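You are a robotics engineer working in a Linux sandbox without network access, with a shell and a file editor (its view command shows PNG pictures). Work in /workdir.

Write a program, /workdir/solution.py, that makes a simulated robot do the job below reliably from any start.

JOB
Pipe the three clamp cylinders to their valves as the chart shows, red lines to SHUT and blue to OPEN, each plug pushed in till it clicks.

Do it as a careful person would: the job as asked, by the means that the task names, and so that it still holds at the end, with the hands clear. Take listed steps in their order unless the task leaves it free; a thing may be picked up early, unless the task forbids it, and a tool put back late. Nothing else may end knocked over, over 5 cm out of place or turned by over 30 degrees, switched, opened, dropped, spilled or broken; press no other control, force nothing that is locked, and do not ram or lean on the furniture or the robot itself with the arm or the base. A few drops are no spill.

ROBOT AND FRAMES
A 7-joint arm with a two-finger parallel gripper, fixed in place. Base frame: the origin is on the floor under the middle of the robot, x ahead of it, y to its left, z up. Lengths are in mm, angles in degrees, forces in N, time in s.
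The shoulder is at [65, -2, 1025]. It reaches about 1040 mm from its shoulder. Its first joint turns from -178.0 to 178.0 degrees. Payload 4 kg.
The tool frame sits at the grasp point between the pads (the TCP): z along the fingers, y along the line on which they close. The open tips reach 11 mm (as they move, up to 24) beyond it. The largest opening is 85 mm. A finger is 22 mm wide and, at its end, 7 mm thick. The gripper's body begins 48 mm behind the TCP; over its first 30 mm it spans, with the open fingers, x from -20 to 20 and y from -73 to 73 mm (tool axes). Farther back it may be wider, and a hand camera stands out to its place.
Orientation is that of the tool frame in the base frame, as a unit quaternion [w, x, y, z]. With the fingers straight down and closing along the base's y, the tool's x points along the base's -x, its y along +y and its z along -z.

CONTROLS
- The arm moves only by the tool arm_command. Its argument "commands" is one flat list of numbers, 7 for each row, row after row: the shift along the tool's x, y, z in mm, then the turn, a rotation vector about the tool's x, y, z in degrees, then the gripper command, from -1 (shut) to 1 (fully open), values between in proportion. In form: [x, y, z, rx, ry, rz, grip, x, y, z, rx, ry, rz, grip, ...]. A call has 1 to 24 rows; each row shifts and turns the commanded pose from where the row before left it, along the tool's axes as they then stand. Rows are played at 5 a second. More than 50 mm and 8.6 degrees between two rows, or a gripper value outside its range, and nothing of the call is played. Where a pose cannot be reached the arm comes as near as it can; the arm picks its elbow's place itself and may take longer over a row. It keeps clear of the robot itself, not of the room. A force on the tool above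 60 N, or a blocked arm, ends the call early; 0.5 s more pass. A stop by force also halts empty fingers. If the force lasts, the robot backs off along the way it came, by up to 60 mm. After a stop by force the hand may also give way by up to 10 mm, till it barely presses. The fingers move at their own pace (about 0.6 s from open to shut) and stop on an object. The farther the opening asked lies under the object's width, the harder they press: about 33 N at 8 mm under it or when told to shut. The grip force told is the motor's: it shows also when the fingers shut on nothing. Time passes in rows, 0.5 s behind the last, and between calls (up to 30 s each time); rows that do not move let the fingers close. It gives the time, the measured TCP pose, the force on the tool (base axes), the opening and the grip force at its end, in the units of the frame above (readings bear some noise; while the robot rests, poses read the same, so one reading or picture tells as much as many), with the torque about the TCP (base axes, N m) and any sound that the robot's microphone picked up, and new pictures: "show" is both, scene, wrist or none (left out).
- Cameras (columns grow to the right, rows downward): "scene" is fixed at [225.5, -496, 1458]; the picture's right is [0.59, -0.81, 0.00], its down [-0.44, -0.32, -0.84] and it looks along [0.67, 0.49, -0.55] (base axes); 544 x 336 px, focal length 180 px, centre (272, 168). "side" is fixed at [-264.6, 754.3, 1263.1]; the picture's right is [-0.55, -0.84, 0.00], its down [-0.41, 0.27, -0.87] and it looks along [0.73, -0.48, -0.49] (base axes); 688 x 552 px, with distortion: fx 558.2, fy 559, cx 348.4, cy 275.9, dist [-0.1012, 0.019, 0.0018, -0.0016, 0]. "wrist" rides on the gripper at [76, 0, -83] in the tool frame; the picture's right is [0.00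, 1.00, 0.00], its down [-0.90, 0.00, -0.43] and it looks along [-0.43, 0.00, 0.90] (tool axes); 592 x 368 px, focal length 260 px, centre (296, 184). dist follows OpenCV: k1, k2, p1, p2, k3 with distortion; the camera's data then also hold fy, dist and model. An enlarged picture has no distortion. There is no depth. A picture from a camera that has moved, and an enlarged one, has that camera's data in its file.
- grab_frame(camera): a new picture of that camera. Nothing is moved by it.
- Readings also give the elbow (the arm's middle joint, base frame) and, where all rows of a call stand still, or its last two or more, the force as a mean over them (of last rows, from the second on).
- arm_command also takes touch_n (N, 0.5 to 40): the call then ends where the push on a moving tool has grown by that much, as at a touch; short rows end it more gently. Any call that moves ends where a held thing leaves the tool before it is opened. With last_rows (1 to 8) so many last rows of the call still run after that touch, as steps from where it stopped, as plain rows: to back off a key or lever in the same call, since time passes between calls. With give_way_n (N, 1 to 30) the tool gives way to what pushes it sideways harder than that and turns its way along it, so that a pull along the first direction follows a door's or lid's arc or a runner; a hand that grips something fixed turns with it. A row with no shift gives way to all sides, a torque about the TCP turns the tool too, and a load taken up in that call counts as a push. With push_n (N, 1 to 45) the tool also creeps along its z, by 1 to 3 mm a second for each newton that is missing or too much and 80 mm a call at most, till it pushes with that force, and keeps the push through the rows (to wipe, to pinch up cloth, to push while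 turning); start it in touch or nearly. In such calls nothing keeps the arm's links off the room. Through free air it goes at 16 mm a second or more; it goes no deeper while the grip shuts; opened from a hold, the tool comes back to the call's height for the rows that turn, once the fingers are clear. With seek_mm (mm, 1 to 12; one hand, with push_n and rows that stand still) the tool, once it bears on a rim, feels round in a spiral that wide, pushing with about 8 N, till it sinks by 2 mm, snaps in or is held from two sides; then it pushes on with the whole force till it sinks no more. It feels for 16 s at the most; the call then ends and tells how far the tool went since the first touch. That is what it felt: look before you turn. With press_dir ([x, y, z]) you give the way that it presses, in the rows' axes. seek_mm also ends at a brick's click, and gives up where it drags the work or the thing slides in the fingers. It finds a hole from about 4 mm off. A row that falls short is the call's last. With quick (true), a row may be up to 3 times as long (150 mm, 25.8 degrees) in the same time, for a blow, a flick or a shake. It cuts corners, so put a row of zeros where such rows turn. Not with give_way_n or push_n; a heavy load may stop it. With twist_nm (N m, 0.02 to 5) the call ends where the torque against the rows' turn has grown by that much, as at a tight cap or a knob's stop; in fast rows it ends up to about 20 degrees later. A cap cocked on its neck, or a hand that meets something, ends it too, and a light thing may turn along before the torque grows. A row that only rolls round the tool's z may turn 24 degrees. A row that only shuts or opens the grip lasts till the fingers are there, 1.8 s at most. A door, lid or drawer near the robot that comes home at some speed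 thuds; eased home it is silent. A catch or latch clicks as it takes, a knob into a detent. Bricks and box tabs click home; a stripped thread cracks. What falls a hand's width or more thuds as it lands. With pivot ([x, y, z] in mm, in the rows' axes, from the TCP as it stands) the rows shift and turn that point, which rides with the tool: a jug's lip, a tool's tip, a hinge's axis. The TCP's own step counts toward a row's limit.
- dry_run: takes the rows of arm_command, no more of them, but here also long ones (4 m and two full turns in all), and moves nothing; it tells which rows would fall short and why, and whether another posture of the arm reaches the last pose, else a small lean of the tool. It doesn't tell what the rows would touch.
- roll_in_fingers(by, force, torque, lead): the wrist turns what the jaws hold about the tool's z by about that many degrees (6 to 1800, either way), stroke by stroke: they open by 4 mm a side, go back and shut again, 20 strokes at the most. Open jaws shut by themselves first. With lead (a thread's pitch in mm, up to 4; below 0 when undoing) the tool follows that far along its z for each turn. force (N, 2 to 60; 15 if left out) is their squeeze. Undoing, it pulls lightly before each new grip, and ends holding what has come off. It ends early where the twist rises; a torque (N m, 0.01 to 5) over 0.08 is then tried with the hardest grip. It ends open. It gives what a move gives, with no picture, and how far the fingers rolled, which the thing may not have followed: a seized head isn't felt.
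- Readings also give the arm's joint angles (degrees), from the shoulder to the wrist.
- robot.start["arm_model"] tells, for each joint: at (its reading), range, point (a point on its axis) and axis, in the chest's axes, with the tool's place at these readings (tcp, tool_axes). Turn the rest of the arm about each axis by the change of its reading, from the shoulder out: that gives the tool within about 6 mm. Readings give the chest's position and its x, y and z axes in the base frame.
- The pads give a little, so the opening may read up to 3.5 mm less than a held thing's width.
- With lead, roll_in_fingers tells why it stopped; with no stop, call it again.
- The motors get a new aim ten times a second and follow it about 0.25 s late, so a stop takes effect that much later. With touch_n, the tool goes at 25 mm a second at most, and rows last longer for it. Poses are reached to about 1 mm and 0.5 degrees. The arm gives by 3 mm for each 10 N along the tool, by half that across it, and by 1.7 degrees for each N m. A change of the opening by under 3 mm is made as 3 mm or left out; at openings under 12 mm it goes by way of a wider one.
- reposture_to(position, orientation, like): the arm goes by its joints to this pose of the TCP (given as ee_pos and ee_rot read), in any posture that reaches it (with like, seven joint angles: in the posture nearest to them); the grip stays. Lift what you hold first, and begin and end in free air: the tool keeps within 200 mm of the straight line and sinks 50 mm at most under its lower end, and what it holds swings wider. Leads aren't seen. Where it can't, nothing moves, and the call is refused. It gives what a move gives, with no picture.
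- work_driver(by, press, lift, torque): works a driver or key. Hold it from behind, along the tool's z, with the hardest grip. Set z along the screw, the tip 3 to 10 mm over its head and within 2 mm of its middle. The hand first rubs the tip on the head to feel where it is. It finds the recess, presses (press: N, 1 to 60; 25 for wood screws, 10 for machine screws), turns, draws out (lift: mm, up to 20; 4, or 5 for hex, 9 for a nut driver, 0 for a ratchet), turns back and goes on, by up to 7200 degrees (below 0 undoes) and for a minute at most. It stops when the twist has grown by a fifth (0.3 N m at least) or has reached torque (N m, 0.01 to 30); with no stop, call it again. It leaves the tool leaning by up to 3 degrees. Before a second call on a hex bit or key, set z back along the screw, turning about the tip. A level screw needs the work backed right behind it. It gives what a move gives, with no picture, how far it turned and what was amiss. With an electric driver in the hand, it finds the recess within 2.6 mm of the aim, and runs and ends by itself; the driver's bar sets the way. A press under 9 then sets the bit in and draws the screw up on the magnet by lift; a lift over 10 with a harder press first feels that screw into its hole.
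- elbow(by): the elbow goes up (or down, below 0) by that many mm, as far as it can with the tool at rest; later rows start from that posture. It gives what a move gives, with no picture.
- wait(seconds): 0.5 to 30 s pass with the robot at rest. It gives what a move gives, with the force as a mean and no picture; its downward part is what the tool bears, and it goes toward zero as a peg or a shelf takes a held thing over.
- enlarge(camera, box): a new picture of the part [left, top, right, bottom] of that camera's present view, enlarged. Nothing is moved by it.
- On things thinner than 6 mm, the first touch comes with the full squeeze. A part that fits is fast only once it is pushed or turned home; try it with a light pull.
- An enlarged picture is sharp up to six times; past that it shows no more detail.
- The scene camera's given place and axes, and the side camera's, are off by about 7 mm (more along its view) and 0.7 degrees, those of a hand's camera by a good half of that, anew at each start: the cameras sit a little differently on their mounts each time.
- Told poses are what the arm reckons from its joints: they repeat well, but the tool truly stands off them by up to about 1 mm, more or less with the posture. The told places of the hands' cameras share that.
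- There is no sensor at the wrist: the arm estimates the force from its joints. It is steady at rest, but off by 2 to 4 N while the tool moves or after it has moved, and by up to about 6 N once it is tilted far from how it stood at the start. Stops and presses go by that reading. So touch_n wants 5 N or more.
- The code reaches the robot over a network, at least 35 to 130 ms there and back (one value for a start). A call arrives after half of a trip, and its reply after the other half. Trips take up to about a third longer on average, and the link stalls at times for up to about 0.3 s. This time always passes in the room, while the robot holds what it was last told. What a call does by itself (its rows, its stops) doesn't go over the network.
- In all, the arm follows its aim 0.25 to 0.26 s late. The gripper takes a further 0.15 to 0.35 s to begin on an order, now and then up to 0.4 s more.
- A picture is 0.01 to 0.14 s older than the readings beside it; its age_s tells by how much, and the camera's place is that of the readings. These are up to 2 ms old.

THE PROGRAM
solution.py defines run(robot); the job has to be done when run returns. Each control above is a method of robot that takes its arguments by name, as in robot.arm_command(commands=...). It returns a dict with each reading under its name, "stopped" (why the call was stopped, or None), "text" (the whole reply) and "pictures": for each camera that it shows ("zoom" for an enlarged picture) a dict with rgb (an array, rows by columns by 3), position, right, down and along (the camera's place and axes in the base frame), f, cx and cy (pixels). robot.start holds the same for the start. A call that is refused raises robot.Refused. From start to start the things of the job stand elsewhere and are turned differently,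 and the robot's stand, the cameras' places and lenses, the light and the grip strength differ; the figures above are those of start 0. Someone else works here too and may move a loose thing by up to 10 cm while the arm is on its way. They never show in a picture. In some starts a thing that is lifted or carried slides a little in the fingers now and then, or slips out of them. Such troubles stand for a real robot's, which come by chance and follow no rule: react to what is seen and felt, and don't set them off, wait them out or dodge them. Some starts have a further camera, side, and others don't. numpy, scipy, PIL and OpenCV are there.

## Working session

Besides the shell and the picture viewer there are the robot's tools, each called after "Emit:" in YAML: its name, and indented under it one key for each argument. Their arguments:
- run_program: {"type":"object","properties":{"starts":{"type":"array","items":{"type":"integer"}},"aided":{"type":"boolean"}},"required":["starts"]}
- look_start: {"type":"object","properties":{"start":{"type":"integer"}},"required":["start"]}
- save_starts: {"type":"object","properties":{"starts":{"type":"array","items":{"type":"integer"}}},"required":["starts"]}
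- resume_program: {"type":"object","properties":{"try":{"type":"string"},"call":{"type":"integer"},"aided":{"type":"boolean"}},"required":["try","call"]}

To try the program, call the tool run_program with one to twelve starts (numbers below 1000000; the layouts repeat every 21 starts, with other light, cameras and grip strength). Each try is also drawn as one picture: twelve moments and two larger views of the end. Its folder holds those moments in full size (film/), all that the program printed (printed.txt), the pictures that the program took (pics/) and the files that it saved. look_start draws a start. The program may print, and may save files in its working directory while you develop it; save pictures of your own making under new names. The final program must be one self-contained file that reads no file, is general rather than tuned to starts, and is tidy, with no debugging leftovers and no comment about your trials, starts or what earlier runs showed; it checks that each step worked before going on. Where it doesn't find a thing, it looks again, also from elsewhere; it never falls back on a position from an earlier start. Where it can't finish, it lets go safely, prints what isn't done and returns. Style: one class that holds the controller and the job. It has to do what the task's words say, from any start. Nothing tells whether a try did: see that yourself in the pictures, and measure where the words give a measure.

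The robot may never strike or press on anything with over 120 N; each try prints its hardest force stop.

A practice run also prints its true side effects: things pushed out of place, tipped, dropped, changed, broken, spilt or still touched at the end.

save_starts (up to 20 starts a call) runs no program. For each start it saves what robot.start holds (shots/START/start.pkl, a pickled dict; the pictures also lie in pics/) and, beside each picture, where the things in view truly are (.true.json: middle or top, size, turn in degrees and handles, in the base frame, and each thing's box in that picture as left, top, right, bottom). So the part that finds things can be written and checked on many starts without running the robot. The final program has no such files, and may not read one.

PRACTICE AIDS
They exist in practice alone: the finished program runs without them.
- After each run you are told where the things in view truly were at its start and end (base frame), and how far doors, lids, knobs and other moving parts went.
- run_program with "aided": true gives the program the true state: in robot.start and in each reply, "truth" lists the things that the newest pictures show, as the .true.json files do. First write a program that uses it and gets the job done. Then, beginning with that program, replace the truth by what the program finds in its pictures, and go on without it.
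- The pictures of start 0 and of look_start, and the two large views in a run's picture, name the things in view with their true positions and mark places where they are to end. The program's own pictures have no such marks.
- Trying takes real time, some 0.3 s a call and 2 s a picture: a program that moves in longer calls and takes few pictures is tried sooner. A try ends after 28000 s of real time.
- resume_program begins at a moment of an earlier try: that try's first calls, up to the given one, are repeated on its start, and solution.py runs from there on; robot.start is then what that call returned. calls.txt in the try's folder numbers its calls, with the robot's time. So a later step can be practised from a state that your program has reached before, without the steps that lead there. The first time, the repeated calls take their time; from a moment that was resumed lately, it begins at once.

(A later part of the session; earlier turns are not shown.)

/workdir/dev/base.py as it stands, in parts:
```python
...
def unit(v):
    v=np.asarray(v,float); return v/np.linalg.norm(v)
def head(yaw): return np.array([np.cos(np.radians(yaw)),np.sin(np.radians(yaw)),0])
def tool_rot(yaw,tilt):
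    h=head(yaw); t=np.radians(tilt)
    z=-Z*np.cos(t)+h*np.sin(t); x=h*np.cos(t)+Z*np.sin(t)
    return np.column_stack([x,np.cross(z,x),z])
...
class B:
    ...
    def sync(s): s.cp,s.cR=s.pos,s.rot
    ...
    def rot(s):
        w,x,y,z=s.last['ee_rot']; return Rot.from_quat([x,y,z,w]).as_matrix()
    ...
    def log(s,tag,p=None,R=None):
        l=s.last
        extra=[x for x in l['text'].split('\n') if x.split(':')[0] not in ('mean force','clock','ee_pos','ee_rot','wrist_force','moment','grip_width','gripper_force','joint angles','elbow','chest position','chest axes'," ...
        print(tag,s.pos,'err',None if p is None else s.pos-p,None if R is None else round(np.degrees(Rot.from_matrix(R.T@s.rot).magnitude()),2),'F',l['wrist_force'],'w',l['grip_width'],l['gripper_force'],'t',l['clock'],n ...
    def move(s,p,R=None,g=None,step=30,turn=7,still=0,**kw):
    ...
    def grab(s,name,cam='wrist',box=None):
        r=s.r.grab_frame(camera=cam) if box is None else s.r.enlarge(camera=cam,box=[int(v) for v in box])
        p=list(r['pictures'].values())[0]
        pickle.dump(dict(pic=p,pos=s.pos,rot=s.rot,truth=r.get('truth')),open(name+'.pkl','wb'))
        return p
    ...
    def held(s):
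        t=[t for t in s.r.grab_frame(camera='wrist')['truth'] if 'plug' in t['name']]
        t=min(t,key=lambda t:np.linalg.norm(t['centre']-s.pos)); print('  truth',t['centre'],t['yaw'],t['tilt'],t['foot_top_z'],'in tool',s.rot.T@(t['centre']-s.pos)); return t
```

View /workdir/dev/v.png

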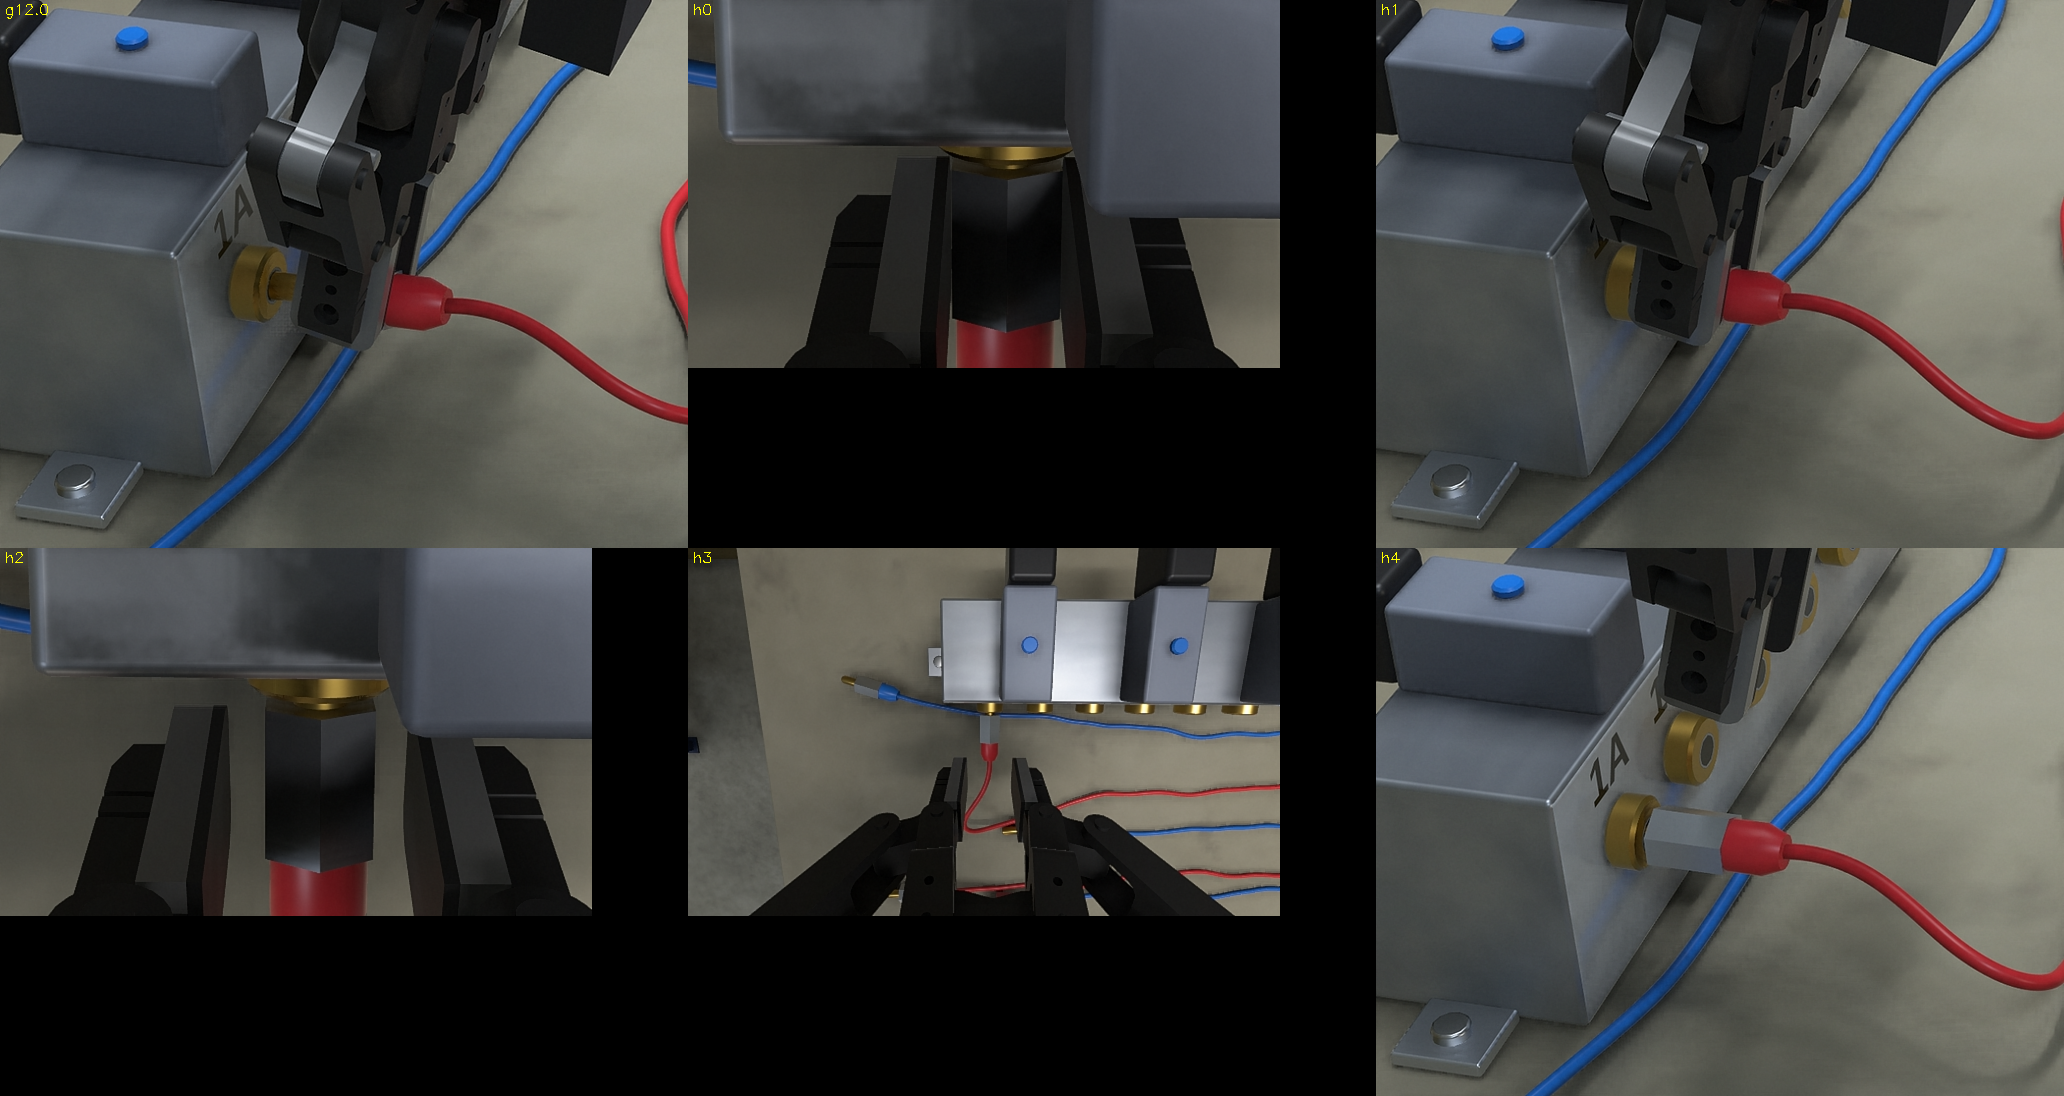

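```bash
cd /workdir; cat runs/007_start0/calls.txt | sed -n 36,50p | tr '\n' ';'; cat dev/base.py > solution.py; cat >> solution.py <<'E'
def run(robot):
    b=B(robot); b.g=-1; b.last=robot.arm_command(commands=[0]*6+[-1]); b.log('s')
    u=unit([1,1,0]); v=unit([-1,1,0]); c=np.array([425,286,740.])
    port=c+u*161+v*231+Z*40
    R=tool_rot(45,15); b.cp=port-u*35-R[:,2]*19.5; b.cR=R
    p=b.cp+Z*1+v*1.4
    b.move(p+u*6,R,still=1)
    b.move(p+u*25,R,step=2,still=1)
    for k in np.arange(27,50,1.5):
        r=b.move(p+u*k,R,still=2); print('    along',round((b.pos-p)@u,1),'cmd',k,'F',round(np.array(r['mean force'])@u,1),r['grip_width'],[x for x in r if 'ound' in x or 'ear' in x])
        if 'click' in r['text'] or np.linalg.norm(r['wrist_force'])>24: print(r['text'],list(r)); break
    b.held()
    b.grab('h0',box=[222,170,370,262]); b.grab('h1','side',[160,310,280,400])
    b.sync()
    for k in np.arange(22,-5,-2):
        r=b.move(p+u*k,R,still=2); print('    along',round((b.pos-p)@u,1),'cmd',k,'F',round(np.array(r['mean force'])@u,1),r['grip_width'])
    b.held();b.grab('h4','side',[160,310,280,400])
E
```

```text
36 39.3 s arm_command;37 40.5 s arm_command;38 41.7 s arm_command;39 42.9 s arm_command;40 43.0 s grab_frame;41 43.1 s enlarge;42 43.2 s enlarge;43 44.4 s arm_command;44 45.6 s arm_command;45 46.8 s arm_command;46 48.0 s arm_command;47 48.1 s enlarge;48 49.2 s arm_command;49 49.3 s grab_frame;50 49.4 s enlarge;
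```

Emit:
resume_program:
  try: "runs/006_start0"
  call: 19
  aided: true

```text
start 0: the program ran to its end; ended at 52 s after 29 calls; force stops 0; side effects: al red3 a is still touched; picture: runs/008_start0/film.png
truly, at the start (base frame, mm): red air line middle [348.0, 256.0, 743.0]; red air plug middle [146.0, 456.0, 747.0], turned 45.0 degrees; red air plug middle [550.0, 55.0, 747.0], turned 45.0 degrees; red air line middle [407.0, 300.0, 743.0]; red air plug middle [193.0, 488.0, 747.0], turned 49.0 degrees; red air plug middle [621.0, 112.0, 747.0], turned 49.0 degrees; red air line middle [394.0, 401.0, 743.0]; red air plug middle [194.0, 604.0, 747.0], turned 44.0 degrees; red air plug middle [593.0, 197.0, 747.0], turned 44.0 degrees; blue air line middle [462.0, 223.0, 743.0]; blue air plug middle [253.0, 416.0, 747.0], turned 47.0 degrees; blue air plug middle [672.0, 30.0, 747.0], turned 47.0 degrees; blue air line middle [516.0, 253.0, 743.0]; blue air plug middle [321.0, 461.0, 747.0], turned 43.0 degrees; blue air plug middle [710.0, 45.0, 747.0], turned 43.0 degrees; blue air line middle [487.0, 421.0, 743.0]
truly, at the end (base frame, mm): red air line middle [348.0, 256.0, 743.0]; red air plug middle [146.0, 456.0, 747.0], turned 45.0 degrees; red air plug middle [550.0, 55.0, 747.0], turned 45.0 degrees; red air line middle [407.0, 300.0, 743.0]; red air plug middle [193.0, 488.0, 747.0], turned 49.0 degrees; red air plug middle [621.0, 112.0, 747.0], turned 49.0 degrees; red air line middle [434.0, 384.0, 748.0]; red air plug middle [357.0, 546.0, 779.0], turned -42.0 degrees; red air plug middle [610.0, 177.0, 747.0], turned 34.0 degrees; blue air line middle [462.0, 223.0, 743.0]; blue air plug middle [253.0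, 416.0, 747.0], turned 47.0 degrees; blue air plug middle [672.0, 30.0, 747.0], turned 47.0 degrees; blue air line middle [516.0, 252.0, 743.0]; blue air plug middle [315.0, 454.0, 747.0], turned 52.0 degrees; blue air plug middle [710.0, 45.0, 747.0], turned 43.0 degrees; blue air line middle [487.0, 421.0, 743.0]
e', 'moment', 'grip_width', 'gripper_force', 'joint angles', 'elbow', "joints allow a turn about the tool's z of", 'chest position', 'chest axes', 'truth', 'pictures']
  truth [364.0, 555.0, 780.0] -47.0 89 [769.0, 791.0] in tool [-1.  -0.1 20.8]
move [360.9 551.9 799.9] err [-0.9  0.5  0.1] 0.29 F [-15.3, -16.6, 9.5] w 16.0 32.7 t 36.2 [ 70  49  12  82  -7  35 -13]  
    along 21.7 cmd 22 F -22.7 16.0
move [360.9 551.9 799.9] err [0.6 1.9 0.1] 0.24 F [-14.0, -15.3, 9.3] w 16.0 32.5 t 37.4 [ 70  49  12  83  -7  35 -13]  
    along 21.7 cmd 20 F -20.8 16.0
move [360.9 551.8 799.8] err [ 2.   3.2 -0. ] 0.37 F [-12.1, -11.9, 7.6] w 16.0 33.0 t 38.6 [ 70  48  12  83  -7  35 -13]  
    along 21.7 cmd 18 F -16.8 16.0
move [360.6 551.6 799.5] err [ 3.1  4.4 -0.3] 0.56 F [-9.8, -9.5, 6.3] w 16.0 32.6 t 39.8 [ 70  48  12  83  -7  34 -13]  
    along 21.3 cmd 16 F -13.6 16.0
move [360.6 551.5 799.4] err [ 4.5  5.7 -0.4] 0.68 F [-7.4, -6.9, 4.9] w 16.0 32.3 t 41.0 [ 70  48  12  84  -7  34 -14]  
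    along 21.2 cmd 14 F -10.1 16.0
move [360.5 551.4 799.3] err [ 5.8  7.1 -0.5] 1.05 F [-5.4, -2.8, 3.5] w 16.0 33.1 t 42.2 [ 70  48  12  84  -7  33 -14]  
    along 21.1 cmd 12 F -5.8 16.0
move [360.5 551.4 799.2] err [ 7.2  8.5 -0.6] 1.2 F [-3.1, -0.7, 1.9] w 16.0 33.1 t 43.4 [ 71  48  12  84  -7  33 -14]  
    along 21.1 cmd 10 F -2.5 16.0
move [360.4 551.3 799.1] err [ 8.5  9.8 -0.7] 1.45 F [-1.4, 3.0, 0.9] w 16.0 32.5 t 44.5 [ 71  48  12  85  -7  32 -14]  
    along 21.0 cmd 8 F 0.6 16.0
move [360.4 551.2 799. ] err [10.  11.1 -0.8] 1.6 F [-0.2, 4.7, 0.4] w 16.0 32.8 t 45.8 [ 71  48  13  85  -8  32 -12]  
    along 20.9 cmd 6 F 3.2 16.0
move [360.5 551.1 799. ] err [11.5 12.4 -0.8] 1.83 F [1.9, 8.5, -1.1] w 16.0 33.0 t 46.9 [ 71  48  13  85  -8  32 -12]  
    along 20.9 cmd 4 F 7.5 16.0
move [360.4 551.  799. ] err [12.8 13.7 -0.8] 2.08 F [4.5, 11.6, -2.3] w 16.0 32.4 t 48.1 [ 71  48  13  86  -8  31 -12]  
    along 20.8 cmd 2 F 11.3 16.0
move [360.2 550.7 799. ] err [14.  14.8 -0.8] 2.18 F [6.5, 13.3, -3.5] w 16.0 33.1 t 49.4 [ 71  48  13  86  -8  31 -12]  
    along 20.4 cmd 0 F 14.0 16.0
move [353.6 544.2 798.9] err [ 8.8  9.8 -0.9] 1.62 F [-0.8, 3.4, 2.6] w 16.0 32.4 t 50.5 [ 72  47  13  87  -8  31 -12]  
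    along 11.1 cmd -2 F 2.6 16.0
move [352.6 542.  798.1] err [ 9.2  9.  -1.7] 1.41 F [1.1, 3.2, -1.8] w 16.0 33.2 t 51.8 [ 72  47  13  88  -8  31 -13]  
    along 8.9 cmd -4 F 2.8 16.0
  truth [357.0, 546.0, 779.0] -42.0 92 [767.0, 790.0] in tool [ 0.3  0.3 20. ]
```

```bash
cd /workdir/runs/008_start0; grep -E "along|truth|click|sound|\['" printed.txt | cut -c1-250
```

```text
    along 19.1 cmd 27.0 F -11.2 16.0 []
    along 19.6 cmd 28.5 F -12.6 16.0 []
    along 21.9 cmd 30.0 F -12.7 16.0 []
    along 22.0 cmd 31.5 F -15.8 16.0 []
    along 22.1 cmd 33.0 F -17.7 16.0 []
    along 22.2 cmd 34.5 F -21.0 16.0 []
    along 22.2 cmd 36.0 F -22.9 16.0 []
chest axes: [[1.0, 0.0, 0.0005], [0.0, 1.0, 0.0006], [-0.0005, -0.0006, 1.0]] ['stopped', 'text', 'clock', 'ee_pos', 'ee_rot', 'wrist_force', 'mean force', 'moment', 'grip_width', 'gripper_force', 'joint angles', 'elbow', "joints allow a turn about t
  truth [364.0, 555.0, 780.0] -47.0 89 [769.0, 791.0] in tool [-1.  -0.1 20.8]
    along 21.7 cmd 22 F -22.7 16.0
    along 21.7 cmd 20 F -20.8 16.0
    along 21.7 cmd 18 F -16.8 16.0
    along 21.3 cmd 16 F -13.6 16.0
    along 21.2 cmd 14 F -10.1 16.0
    along 21.1 cmd 12 F -5.8 16.0
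    along 21.1 cmd 10 F -2.5 16.0
    along 21.0 cmd 8 F 0.6 16.0
    along 20.9 cmd 6 F 3.2 16.0
    along 20.9 cmd 4 F 7.5 16.0
    along 20.8 cmd 2 F 11.3 16.0
    along 20.4 cmd 0 F 14.0 16.0
    along 11.1 cmd -2 F 2.6 16.0
    along 8.9 cmd -4 F 2.8 16.0
  truth [357.0, 546.0, 779.0] -42.0 92 [767.0, 790.0] in tool [ 0.3  0.3 20. ]
```

```bash
cd /workdir; cat dev/base.py > solution.py; cat >> solution.py <<'E'
def run(robot):
    b=B(robot); b.g=-1; b.last=robot.arm_command(commands=[0]*6+[-1]); b.log('s')
    u=unit([1,1,0]); v=unit([-1,1,0]); c=np.array([425,286,740.])
    port=c+u*161+v*231+Z*40
    R=tool_rot(45,15); b.cp=port-u*35-R[:,2]*19.5; b.cR=R
    p=b.cp+Z*0.7+v*1.4
    for dv,dz in [(0,0),(1,0),(2,0),(3,0),(-1,0),(-2,0),(-3,0),(0,1),(0,2),(0,3),(0,-1),(0,-2),(0,-3),(0,-4),(0,4)]:
        q=p+v*dv+Z*dz
        b.move(q+u*3,R,still=2); f0=np.array(b.last['mean force']); a=b.pos-p
        b.move(q+u*18,R,step=1.5,still=2)
        print('  off',dv,dz,'before',round(a@v,1),round(a[2],1),'after',round((b.pos-p)@v,1),round((b.pos-p)[2],1),'along',round((b.pos-p)@u,1),'F',np.array([u,v,Z])@(np.array(b.last['mean force'])-f0),b.last['grip_width'])
        b.move(q+u*3,R,step=3)
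    b.held()
    q=p+v*2+Z*3
    b.move(q+u*7,R,still=2)
    b.last=robot.arm_command(commands=[0,0,0,0,0,0,-1]*3,push_n=20,seek_mm=6,press_dir=[float(x) for x in R.T@u]); b.log('seek'); print('  off seek',np.array([u,v,Z])@(b.pos-p)); b.held()
E
```

```text
(no output)
```

Emit:
resume_program:
  try: "runs/006_start0"
  call: 19
  aided: true

```text
start 0: the program ran to its end; ended at 115 s after 50 calls; force stops 0; side effects: al red3 a is still touched; picture: runs/009_start0/film.png
truly, at the start (base frame, mm): red air line middle [348.0, 256.0, 743.0]; red air plug middle [146.0, 456.0, 747.0], turned 45.0 degrees; red air plug middle [550.0, 55.0, 747.0], turned 45.0 degrees; red air line middle [407.0, 300.0, 743.0]; red air plug middle [193.0, 488.0, 747.0], turned 49.0 degrees; red air plug middle [621.0, 112.0, 747.0], turned 49.0 degrees; red air line middle [394.0, 401.0, 743.0]; red air plug middle [194.0, 604.0, 747.0], turned 44.0 degrees; red air plug middle [593.0, 197.0, 747.0], turned 44.0 degrees; blue air line middle [462.0, 223.0, 743.0]; blue air plug middle [253.0, 416.0, 747.0], turned 47.0 degrees; blue air plug middle [672.0, 30.0, 747.0], turned 47.0 degrees; blue air line middle [516.0, 253.0, 743.0]; blue air plug middle [321.0, 461.0, 747.0], turned 43.0 degrees; blue air plug middle [710.0, 45.0, 747.0], turned 43.0 degrees; blue air line middle [487.0, 421.0, 743.0]
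truly, at the end (base frame, mm): red air line middle [348.0, 256.0, 743.0]; red air plug middle [146.0, 456.0, 747.0], turned 45.0 degrees; red air plug middle [550.0, 55.0, 747.0], turned 45.0 degrees; red air line middle [407.0, 300.0, 743.0]; red air plug middle [193.0, 488.0, 747.0], turned 49.0 degrees; red air plug middle [621.0, 112.0, 747.0], turned 49.0 degrees; red air line middle [449.0, 385.0, 750.0]; red air plug middle [363.0, 554.0, 781.0], turned -49.0 degrees; red air plug middle [611.0, 171.0, 747.0], turned 25.0 degrees; blue air line middle [462.0, 223.0, 743.0]; blue air plug middle [253.0, 416.0, 747.0], turned 47.0 degrees; blue air plug middle [672.0, 30.0, 747.0], turned 47.0 degrees; blue air line middle [516.0, 252.0, 743.0]; blue air plug middle [318.0, 455.0, 747.0], turned 50.0 degrees; blue air plug middle [710.0, 44.0, 747.0], turned 43.0 degrees; blue air line middle [487.0, 421.0, 743.0]
6.2 [ 72  46  12  88  -7  32 -13]  
move [344.1 534.4 795.9] err [-4.2 -3.6 -1.6] 0.27 F [0.7, 2.4, 0.6] w 16.0 32.8 t 87.4 [ 72  47  12  88  -7  32 -13]  
move [352.4 543.4 796.2] err [-6.5 -5.2 -1.3] 0.38 F [-1.7, -2.2, 2.8] w 16.0 32.9 t 90.4 [ 71  48  12  85  -7  34 -13]  
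  off 0 -2 before 0.5 -3.6 after 0.9 -3.3 along 9.7 F [-5.1 -1.3  2.5] 16.0
move [343.6 534.3 796.2] err [-4.7 -3.7 -1.3] 0.35 F [0.2, 1.8, 0.3] w 16.0 32.9 t 92.0 [ 72  46  12  88  -7  32 -13]  
move [343.9 534.5 795.2] err [-4.4 -3.5 -1.3] 0.27 F [0.2, 1.5, 0.6] w 16.0 33.1 t 93.2 [ 72  47  12  88  -7  31 -13]  
move [352.4 543.2 794.4] err [-6.5 -5.4 -2.1] 0.38 F [-2.7, -2.6, -0.3] w 16.0 32.8 t 96.2 [ 71  48  12  86  -7  33 -13]  
  off 0 -3 before 0.7 -4.3 after 0.8 -5.1 along 9.6 F [-5.  -1.  -0.9] 16.0
move [343.1 533.4 794.6] err [-5.2 -4.6 -1.9] 0.27 F [0.9, 0.7, -1.0] w 16.0 32.9 t 97.8 [ 72  47  12  89  -7  31 -14]  
move [343.4 533.5 794.5] err [-4.9 -4.5 -1. ] 0.27 F [0.8, 1.1, -1.3] w 16.0 32.9 t 99.0 [ 72  47  12  89  -7  31 -13]  
move [352.7 543.  793.7] err [-6.2 -5.6 -1.8] 0.34 F [-3.3, 0.2, -1.7] w 16.0 32.8 t 102.0 [ 71  48  12  86  -7  33 -13]  
  off 0 -4 before 0.3 -5.0 after 0.5 -5.8 along 9.6 F [-2.9  2.4 -0.2] 16.0
move [342.6 533.2 794. ] err [-5.7 -4.8 -1.5] 0.27 F [-0.2, 1.4, -0.1] w 16.0 33.0 t 103.5 [ 72  47  12  89  -7  31 -14]  
move [342.8 533.4 801.7] err [-5.5 -4.6 -1.8] 0.27 F [1.3, 1.4, 0.7] w 16.0 32.9 t 104.8 [ 72  46  12  89  -7  32 -14]  
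move [353.4 543.7 801.5] err [-5.5 -4.9 -2. ] 0.27 F [0.7, -1.0, -0.6] w 16.0 33.2 t 107.8 [ 71  47  12  85  -7  34 -13]  
  off 0 4 before 0.7 2.2 after 0.5 2.0 along 10.6 F [-2.  -1.8 -0.9] 16.0
move [342.7 532.8 801.8] err [-5.6 -5.2 -1.7] 0.32 F [0.6, 0.1, -0.2] w 16.0 32.7 t 109.4 [ 72  46  12  89  -7  32 -14]  
  truth [346.0, 536.0, 782.0] -45.0 90 [771.0, 793.0] in tool [-0.7  0.1 20.3]
move [344.2 537.5 800.5] err [-5.5 -4.7 -2. ] 0.27 F [-0.2, -0.2, 0.1] w 16.0 33.3 t 110.7 [ 72  46  12  88  -7  32 -14]  
seek [360.1 552.3 801.1] err None None F [1.3, 0.9, -1.2] w 16.0 33.1 t 114.9 [ 70  50  12  77  -7  43 -14] stopped in row 3: it sank and bears again, or is held from two sides; the commanded pose is now the measured one ['the tool went since the first touch: [4.9, 5.8, 0.7]', 'stopped in row 3: it sank and bears again, or is held from two sides; the commanded pose is now the measured one']
  off seek [21.5  1.8  1.6]
  truth [363.0, 554.0, 781.0] -49.0 88 [769.0, 792.0] in tool [-0.7  0.4 20.4]
```

```bash
cd /workdir/runs/009_start0; grep -E "off|truth|click|sound|\['" printed.txt | cut -c1-450
```

```text
  off 0 0 before 0.4 0.4 after 0.7 0.7 along 14.2 F [-4.8 -0.2  2.3] 16.0
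  off 1 0 before 1.5 0.1 after 0.9 0.6 along 14.0 F [-6.  -1.2  3.3] 16.0
  off 2 0 before 2.9 0.1 after 1.1 0.4 along 14.0 F [-8.1 -1.1  3.6] 16.0
  off 3 0 before 3.1 -0.5 after 1.3 0.1 along 13.6 F [-7.2 -4.8  5.7] 16.0
  off -1 0 before -0.2 0.2 after 0.9 -0.2 along 13.8 F [-3.3  2.5  5.2] 16.0
  off -2 0 before -1.7 -0.7 after -1.2 -1.3 along 9.7 F [-10.7  -1.5   3.1] 16.0
  off -3 0 before -2.3 -0.5 after -2.0 -1.3 along 9.9 F [-9.2 -0.1  3. ] 16.0
  off 0 1 before 0.7 0.4 after 0.9 0.2 along 12.8 F [-2.5  0.2  1.8] 16.0
  off 0 2 before 0.6 1.6 after 0.7 0.3 along 12.3 F [-2.4  2.4 -0.2] 16.0
  off 0 3 before 0.6 2.5 after 0.9 0.7 along 12.3 F [-1.8 -1.7 -2.5] 16.0
  off 0 -1 before 0.7 -2.1 after 0.5 -2.7 along 9.8 F [-6.3  0.1  2.2] 16.0
  off 0 -2 before 0.5 -3.6 after 0.9 -3.3 along 9.7 F [-5.1 -1.3  2.5] 16.0
  off 0 -3 before 0.7 -4.3 after 0.8 -5.1 along 9.6 F [-5.  -1.  -0.9] 16.0
  off 0 -4 before 0.3 -5.0 after 0.5 -5.8 along 9.6 F [-2.9  2.4 -0.2] 16.0
  off 0 4 before 0.7 2.2 after 0.5 2.0 along 10.6 F [-2.  -1.8 -0.9] 16.0
  truth [346.0, 536.0, 782.0] -45.0 90 [771.0, 793.0] in tool [-0.7  0.1 20.3]
seek [360.1 552.3 801.1] err None None F [1.3, 0.9, -1.2] w 16.0 33.1 t 114.9 [ 70  50  12  77  -7  43 -14] stopped in row 3: it sank and bears again, or is held from two sides; the commanded pose is now the measured one ['the tool went since the first touch: [4.9, 5.8, 0.7]', 'stopped in row 3: it sank and bears again, or is held from two sides; the commanded pose is now the measured one']
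  off seek [21.5  1.8  1.6]
  truth [363.0, 554.0, 781.0] -49.0 88 [769.0, 792.0] in tool [-0.7  0.4 20.4]
```

```bash
cd /workdir/runs/009_start0; grep -E "^move" printed.txt | sed -E 's/^move \[[^]]*\] //' | cut -c1-75 | head -36
```

```text
err [-0.4  0.1  0.4] 0.27 F [0.2, 0.6, 0.7] w 16.0 32.9 t 23.7 [ 71  47  12
err [-3.1 -2.2  0.7] 0.49 F [-3.0, -3.0, 2.6] w 16.0 32.5 t 26.7 [ 70  48  
err [-0.9  0.1  0.5] 0.27 F [0.8, 1.1, 1.6] w 16.0 32.4 t 28.3 [ 71  47  12
err [-0.6  0.1  0.1] 0.27 F [-0.2, 0.7, 0.9] w 16.0 33.0 t 29.5 [ 71  47  1
err [-2.7 -2.9  0.6] 0.34 F [-3.7, -4.3, 4.2] w 16.0 32.5 t 32.5 [ 71  48  
err [-1.5 -0.5 -0.5] 0.35 F [1.4, 2.0, -2.2] w 16.0 32.7 t 34.1 [ 72  47  1
err [-1.3  0.   0.1] 0.27 F [1.8, 1.6, -1.5] w 16.0 32.9 t 35.3 [ 72  47  1
err [-2.2 -3.5  0.4] 0.24 F [-3.1, -4.7, 2.0] w 16.0 33.4 t 38.3 [ 72  48  
err [-1.5 -1.  -0.5] 0.35 F [-0.5, 1.6, -1.7] w 16.0 32.6 t 39.9 [ 72  47  
err [-1.2 -1.  -0.5] 0.27 F [-1.1, 1.8, -2.5] w 16.0 32.7 t 41.1 [ 72  47  
err [-1.9 -4.3  0.1] 0.34 F [-2.8, -6.6, 3.5] w 16.0 33.4 t 44.1 [ 72  48  
err [-2.1 -1.2  0.1] 0.27 F [0.3, -0.2, -0.9] w 16.0 32.6 t 45.7 [ 72  47  
err [-2.1 -1.   0.2] 0.27 F [0.1, 0.1, -1.3] w 16.0 33.3 t 46.9 [ 72  46  1
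err [-4.3 -1.7 -0.2] 0.43 F [-4.0, -0.2, 4.1] w 16.0 33.4 t 49.9 [ 71  48  
err [-2.3 -1.7 -0.8] 0.27 F [1.3, 3.8, -0.7] w 16.0 33.0 t 51.4 [ 72  46  1
err [-2.3 -1.9 -0.7] 0.27 F [1.5, 3.8, -0.9] w 16.0 33.1 t 52.6 [ 72  46  1
err [-6.4 -5.3 -1.3] 0.65 F [-5.1, -4.7, 2.0] w 16.0 32.8 t 55.6 [ 71  48  
err [-2.6 -1.5 -0.6] 0.35 F [0.2, 1.5, -0.3] w 16.0 32.5 t 57.2 [ 72  46  1
err [-2.7 -1.8 -0.5] 0.27 F [-0.2, 1.7, -0.1] w 16.0 32.5 t 58.4 [ 72  46  
err [-6.4 -5.1 -1.3] 0.69 F [-6.8, -5.0, 2.9] w 16.0 32.9 t 61.4 [ 71  48  
err [-3.6 -2.  -0.5] 0.27 F [-0.2, 2.6, -0.4] w 16.0 32.6 t 63.0 [ 72  46  
err [-3.1 -2.2 -0.6] 0.27 F [-1.2, 2.1, -1.2] w 16.0 32.4 t 64.2 [ 72  46  
err [-4.3 -3.  -0.8] 0.32 F [-3.1, 0.3, 0.7] w 16.0 33.3 t 67.2 [ 71  48  1
err [-3.4 -2.3 -0.4] 0.27 F [0.5, 2.9, -1.0] w 16.0 32.8 t 68.8 [ 72  46  1
err [-3.1 -2.3 -0.4] 0.27 F [1.0, 2.2, -1.1] w 16.0 33.1 t 70.0 [ 72  46  1
err [-4.5 -3.5 -1.7] 0.32 F [-2.7, 2.7, -1.6] w 16.0 33.1 t 73.0 [ 71  48  
err [-3.5 -2.2 -0.2] 0.27 F [-0.1, 3.1, -0.9] w 16.0 32.5 t 74.6 [ 72  46  
err [-3.5 -2.7 -0.5] 0.27 F [-0.4, 3.3, -0.8] w 16.0 32.8 t 75.8 [ 72  46  
err [-4.7 -3.4 -2.3] 0.37 F [-0.5, 0.6, -3.2] w 16.0 33.0 t 78.8 [ 71  48  
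err [-3.7 -2.6 -0.2] 0.35 F [0.9, 2.1, -0.5] w 16.0 33.2 t 80.4 [ 72  46  1
err [-4.2 -3.3 -1.1] 0.27 F [0.5, 1.5, -0.3] w 16.0 32.3 t 81.6 [ 72  46  1
err [-6.1 -5.5 -1.7] 0.49 F [-4.0, -3.1, 1.7] w 16.0 32.7 t 84.6 [ 71  48  
err [-4.2 -3.3 -1.4] 0.32 F [0.8, 2.0, -0.2] w 16.0 32.7 t 86.2 [ 72  46  1
err [-4.2 -3.6 -1.6] 0.27 F [0.7, 2.4, 0.6] w 16.0 32.8 t 87.4 [ 72  47  12
err [-6.5 -5.2 -1.3] 0.38 F [-1.7, -2.2, 2.8] w 16.0 32.9 t 90.4 [ 71  48  
err [-4.7 -3.7 -1.3] 0.35 F [0.2, 1.8, 0.3] w 16.0 32.9 t 92.0 [ 72  46  12
```

```bash
cd /workdir; cat dev/base.py > solution.py; cat >> solution.py <<'E'
def run(robot):
    b=B(robot)
    T=robot.start['truth']
    c=np.mean([t['centre'] for t in T if 'line' in t['name']],0); c[2]=740
    yaw=np.median([t['yaw'] for t in T if 'plug' in t['name']]); yaw=round(yaw/45)*45
    u=head(yaw); v=head(yaw+90); CAM=np.array([76.5,0,-85.])
    pickle.dump(dict(c=c,yaw=yaw,start={k:v for k,v in robot.start.items() if k!='pictures'}),open('meta.pkl','wb'))
    def at(du,dv,h,hd,tilt,repo=False):
        R=tool_rot(yaw+hd,tilt); p=c+u*du+v*dv+Z*h-R@CAM
        (b.repo if repo else b.move)(p,R,**({} if repo else dict(step=40,turn=8,still=1)))
    def zoom(name,P,z):
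        p=b.pos+b.rot@CAM; d=b.rot.T@(P-p); al=np.array([-.4299,0,.9029]); dn=np.array([-.9029,0,-.4299])
        x=296+260.2*d[1]/(d@al); y=184+260.2*(d@dn)/(d@al); w,h=296/z,184/z
        x=np.clip(x,w,592-w); y=np.clip(y,h,368-h)
        b.grab(name,box=[x-w,y-h,x+w,y+h])
    at(-40,-20,450,0,25,True); b.grab('s0'); b.grab('s1',box=[0,40,296,224]); b.grab('s2',box=[296,40,592,224])
    at(-10,0,400,0,55); b.grab('chart',box=[98,0,494,246])
    M=c+u*137+v*135+Z*40; K=c+u*137-v*180+Z*40
    at(-20,135,230,0,40); zoom('A',M,2)
    at(-10,80,230,80,15); zoom('C',M,1.7)
    at(-20,-180,230,0,40); zoom('B',K,1.7)
    at(-10,-130,230,-80,15); zoom('D',K,1.5)
E
```

```text
(no output)
```

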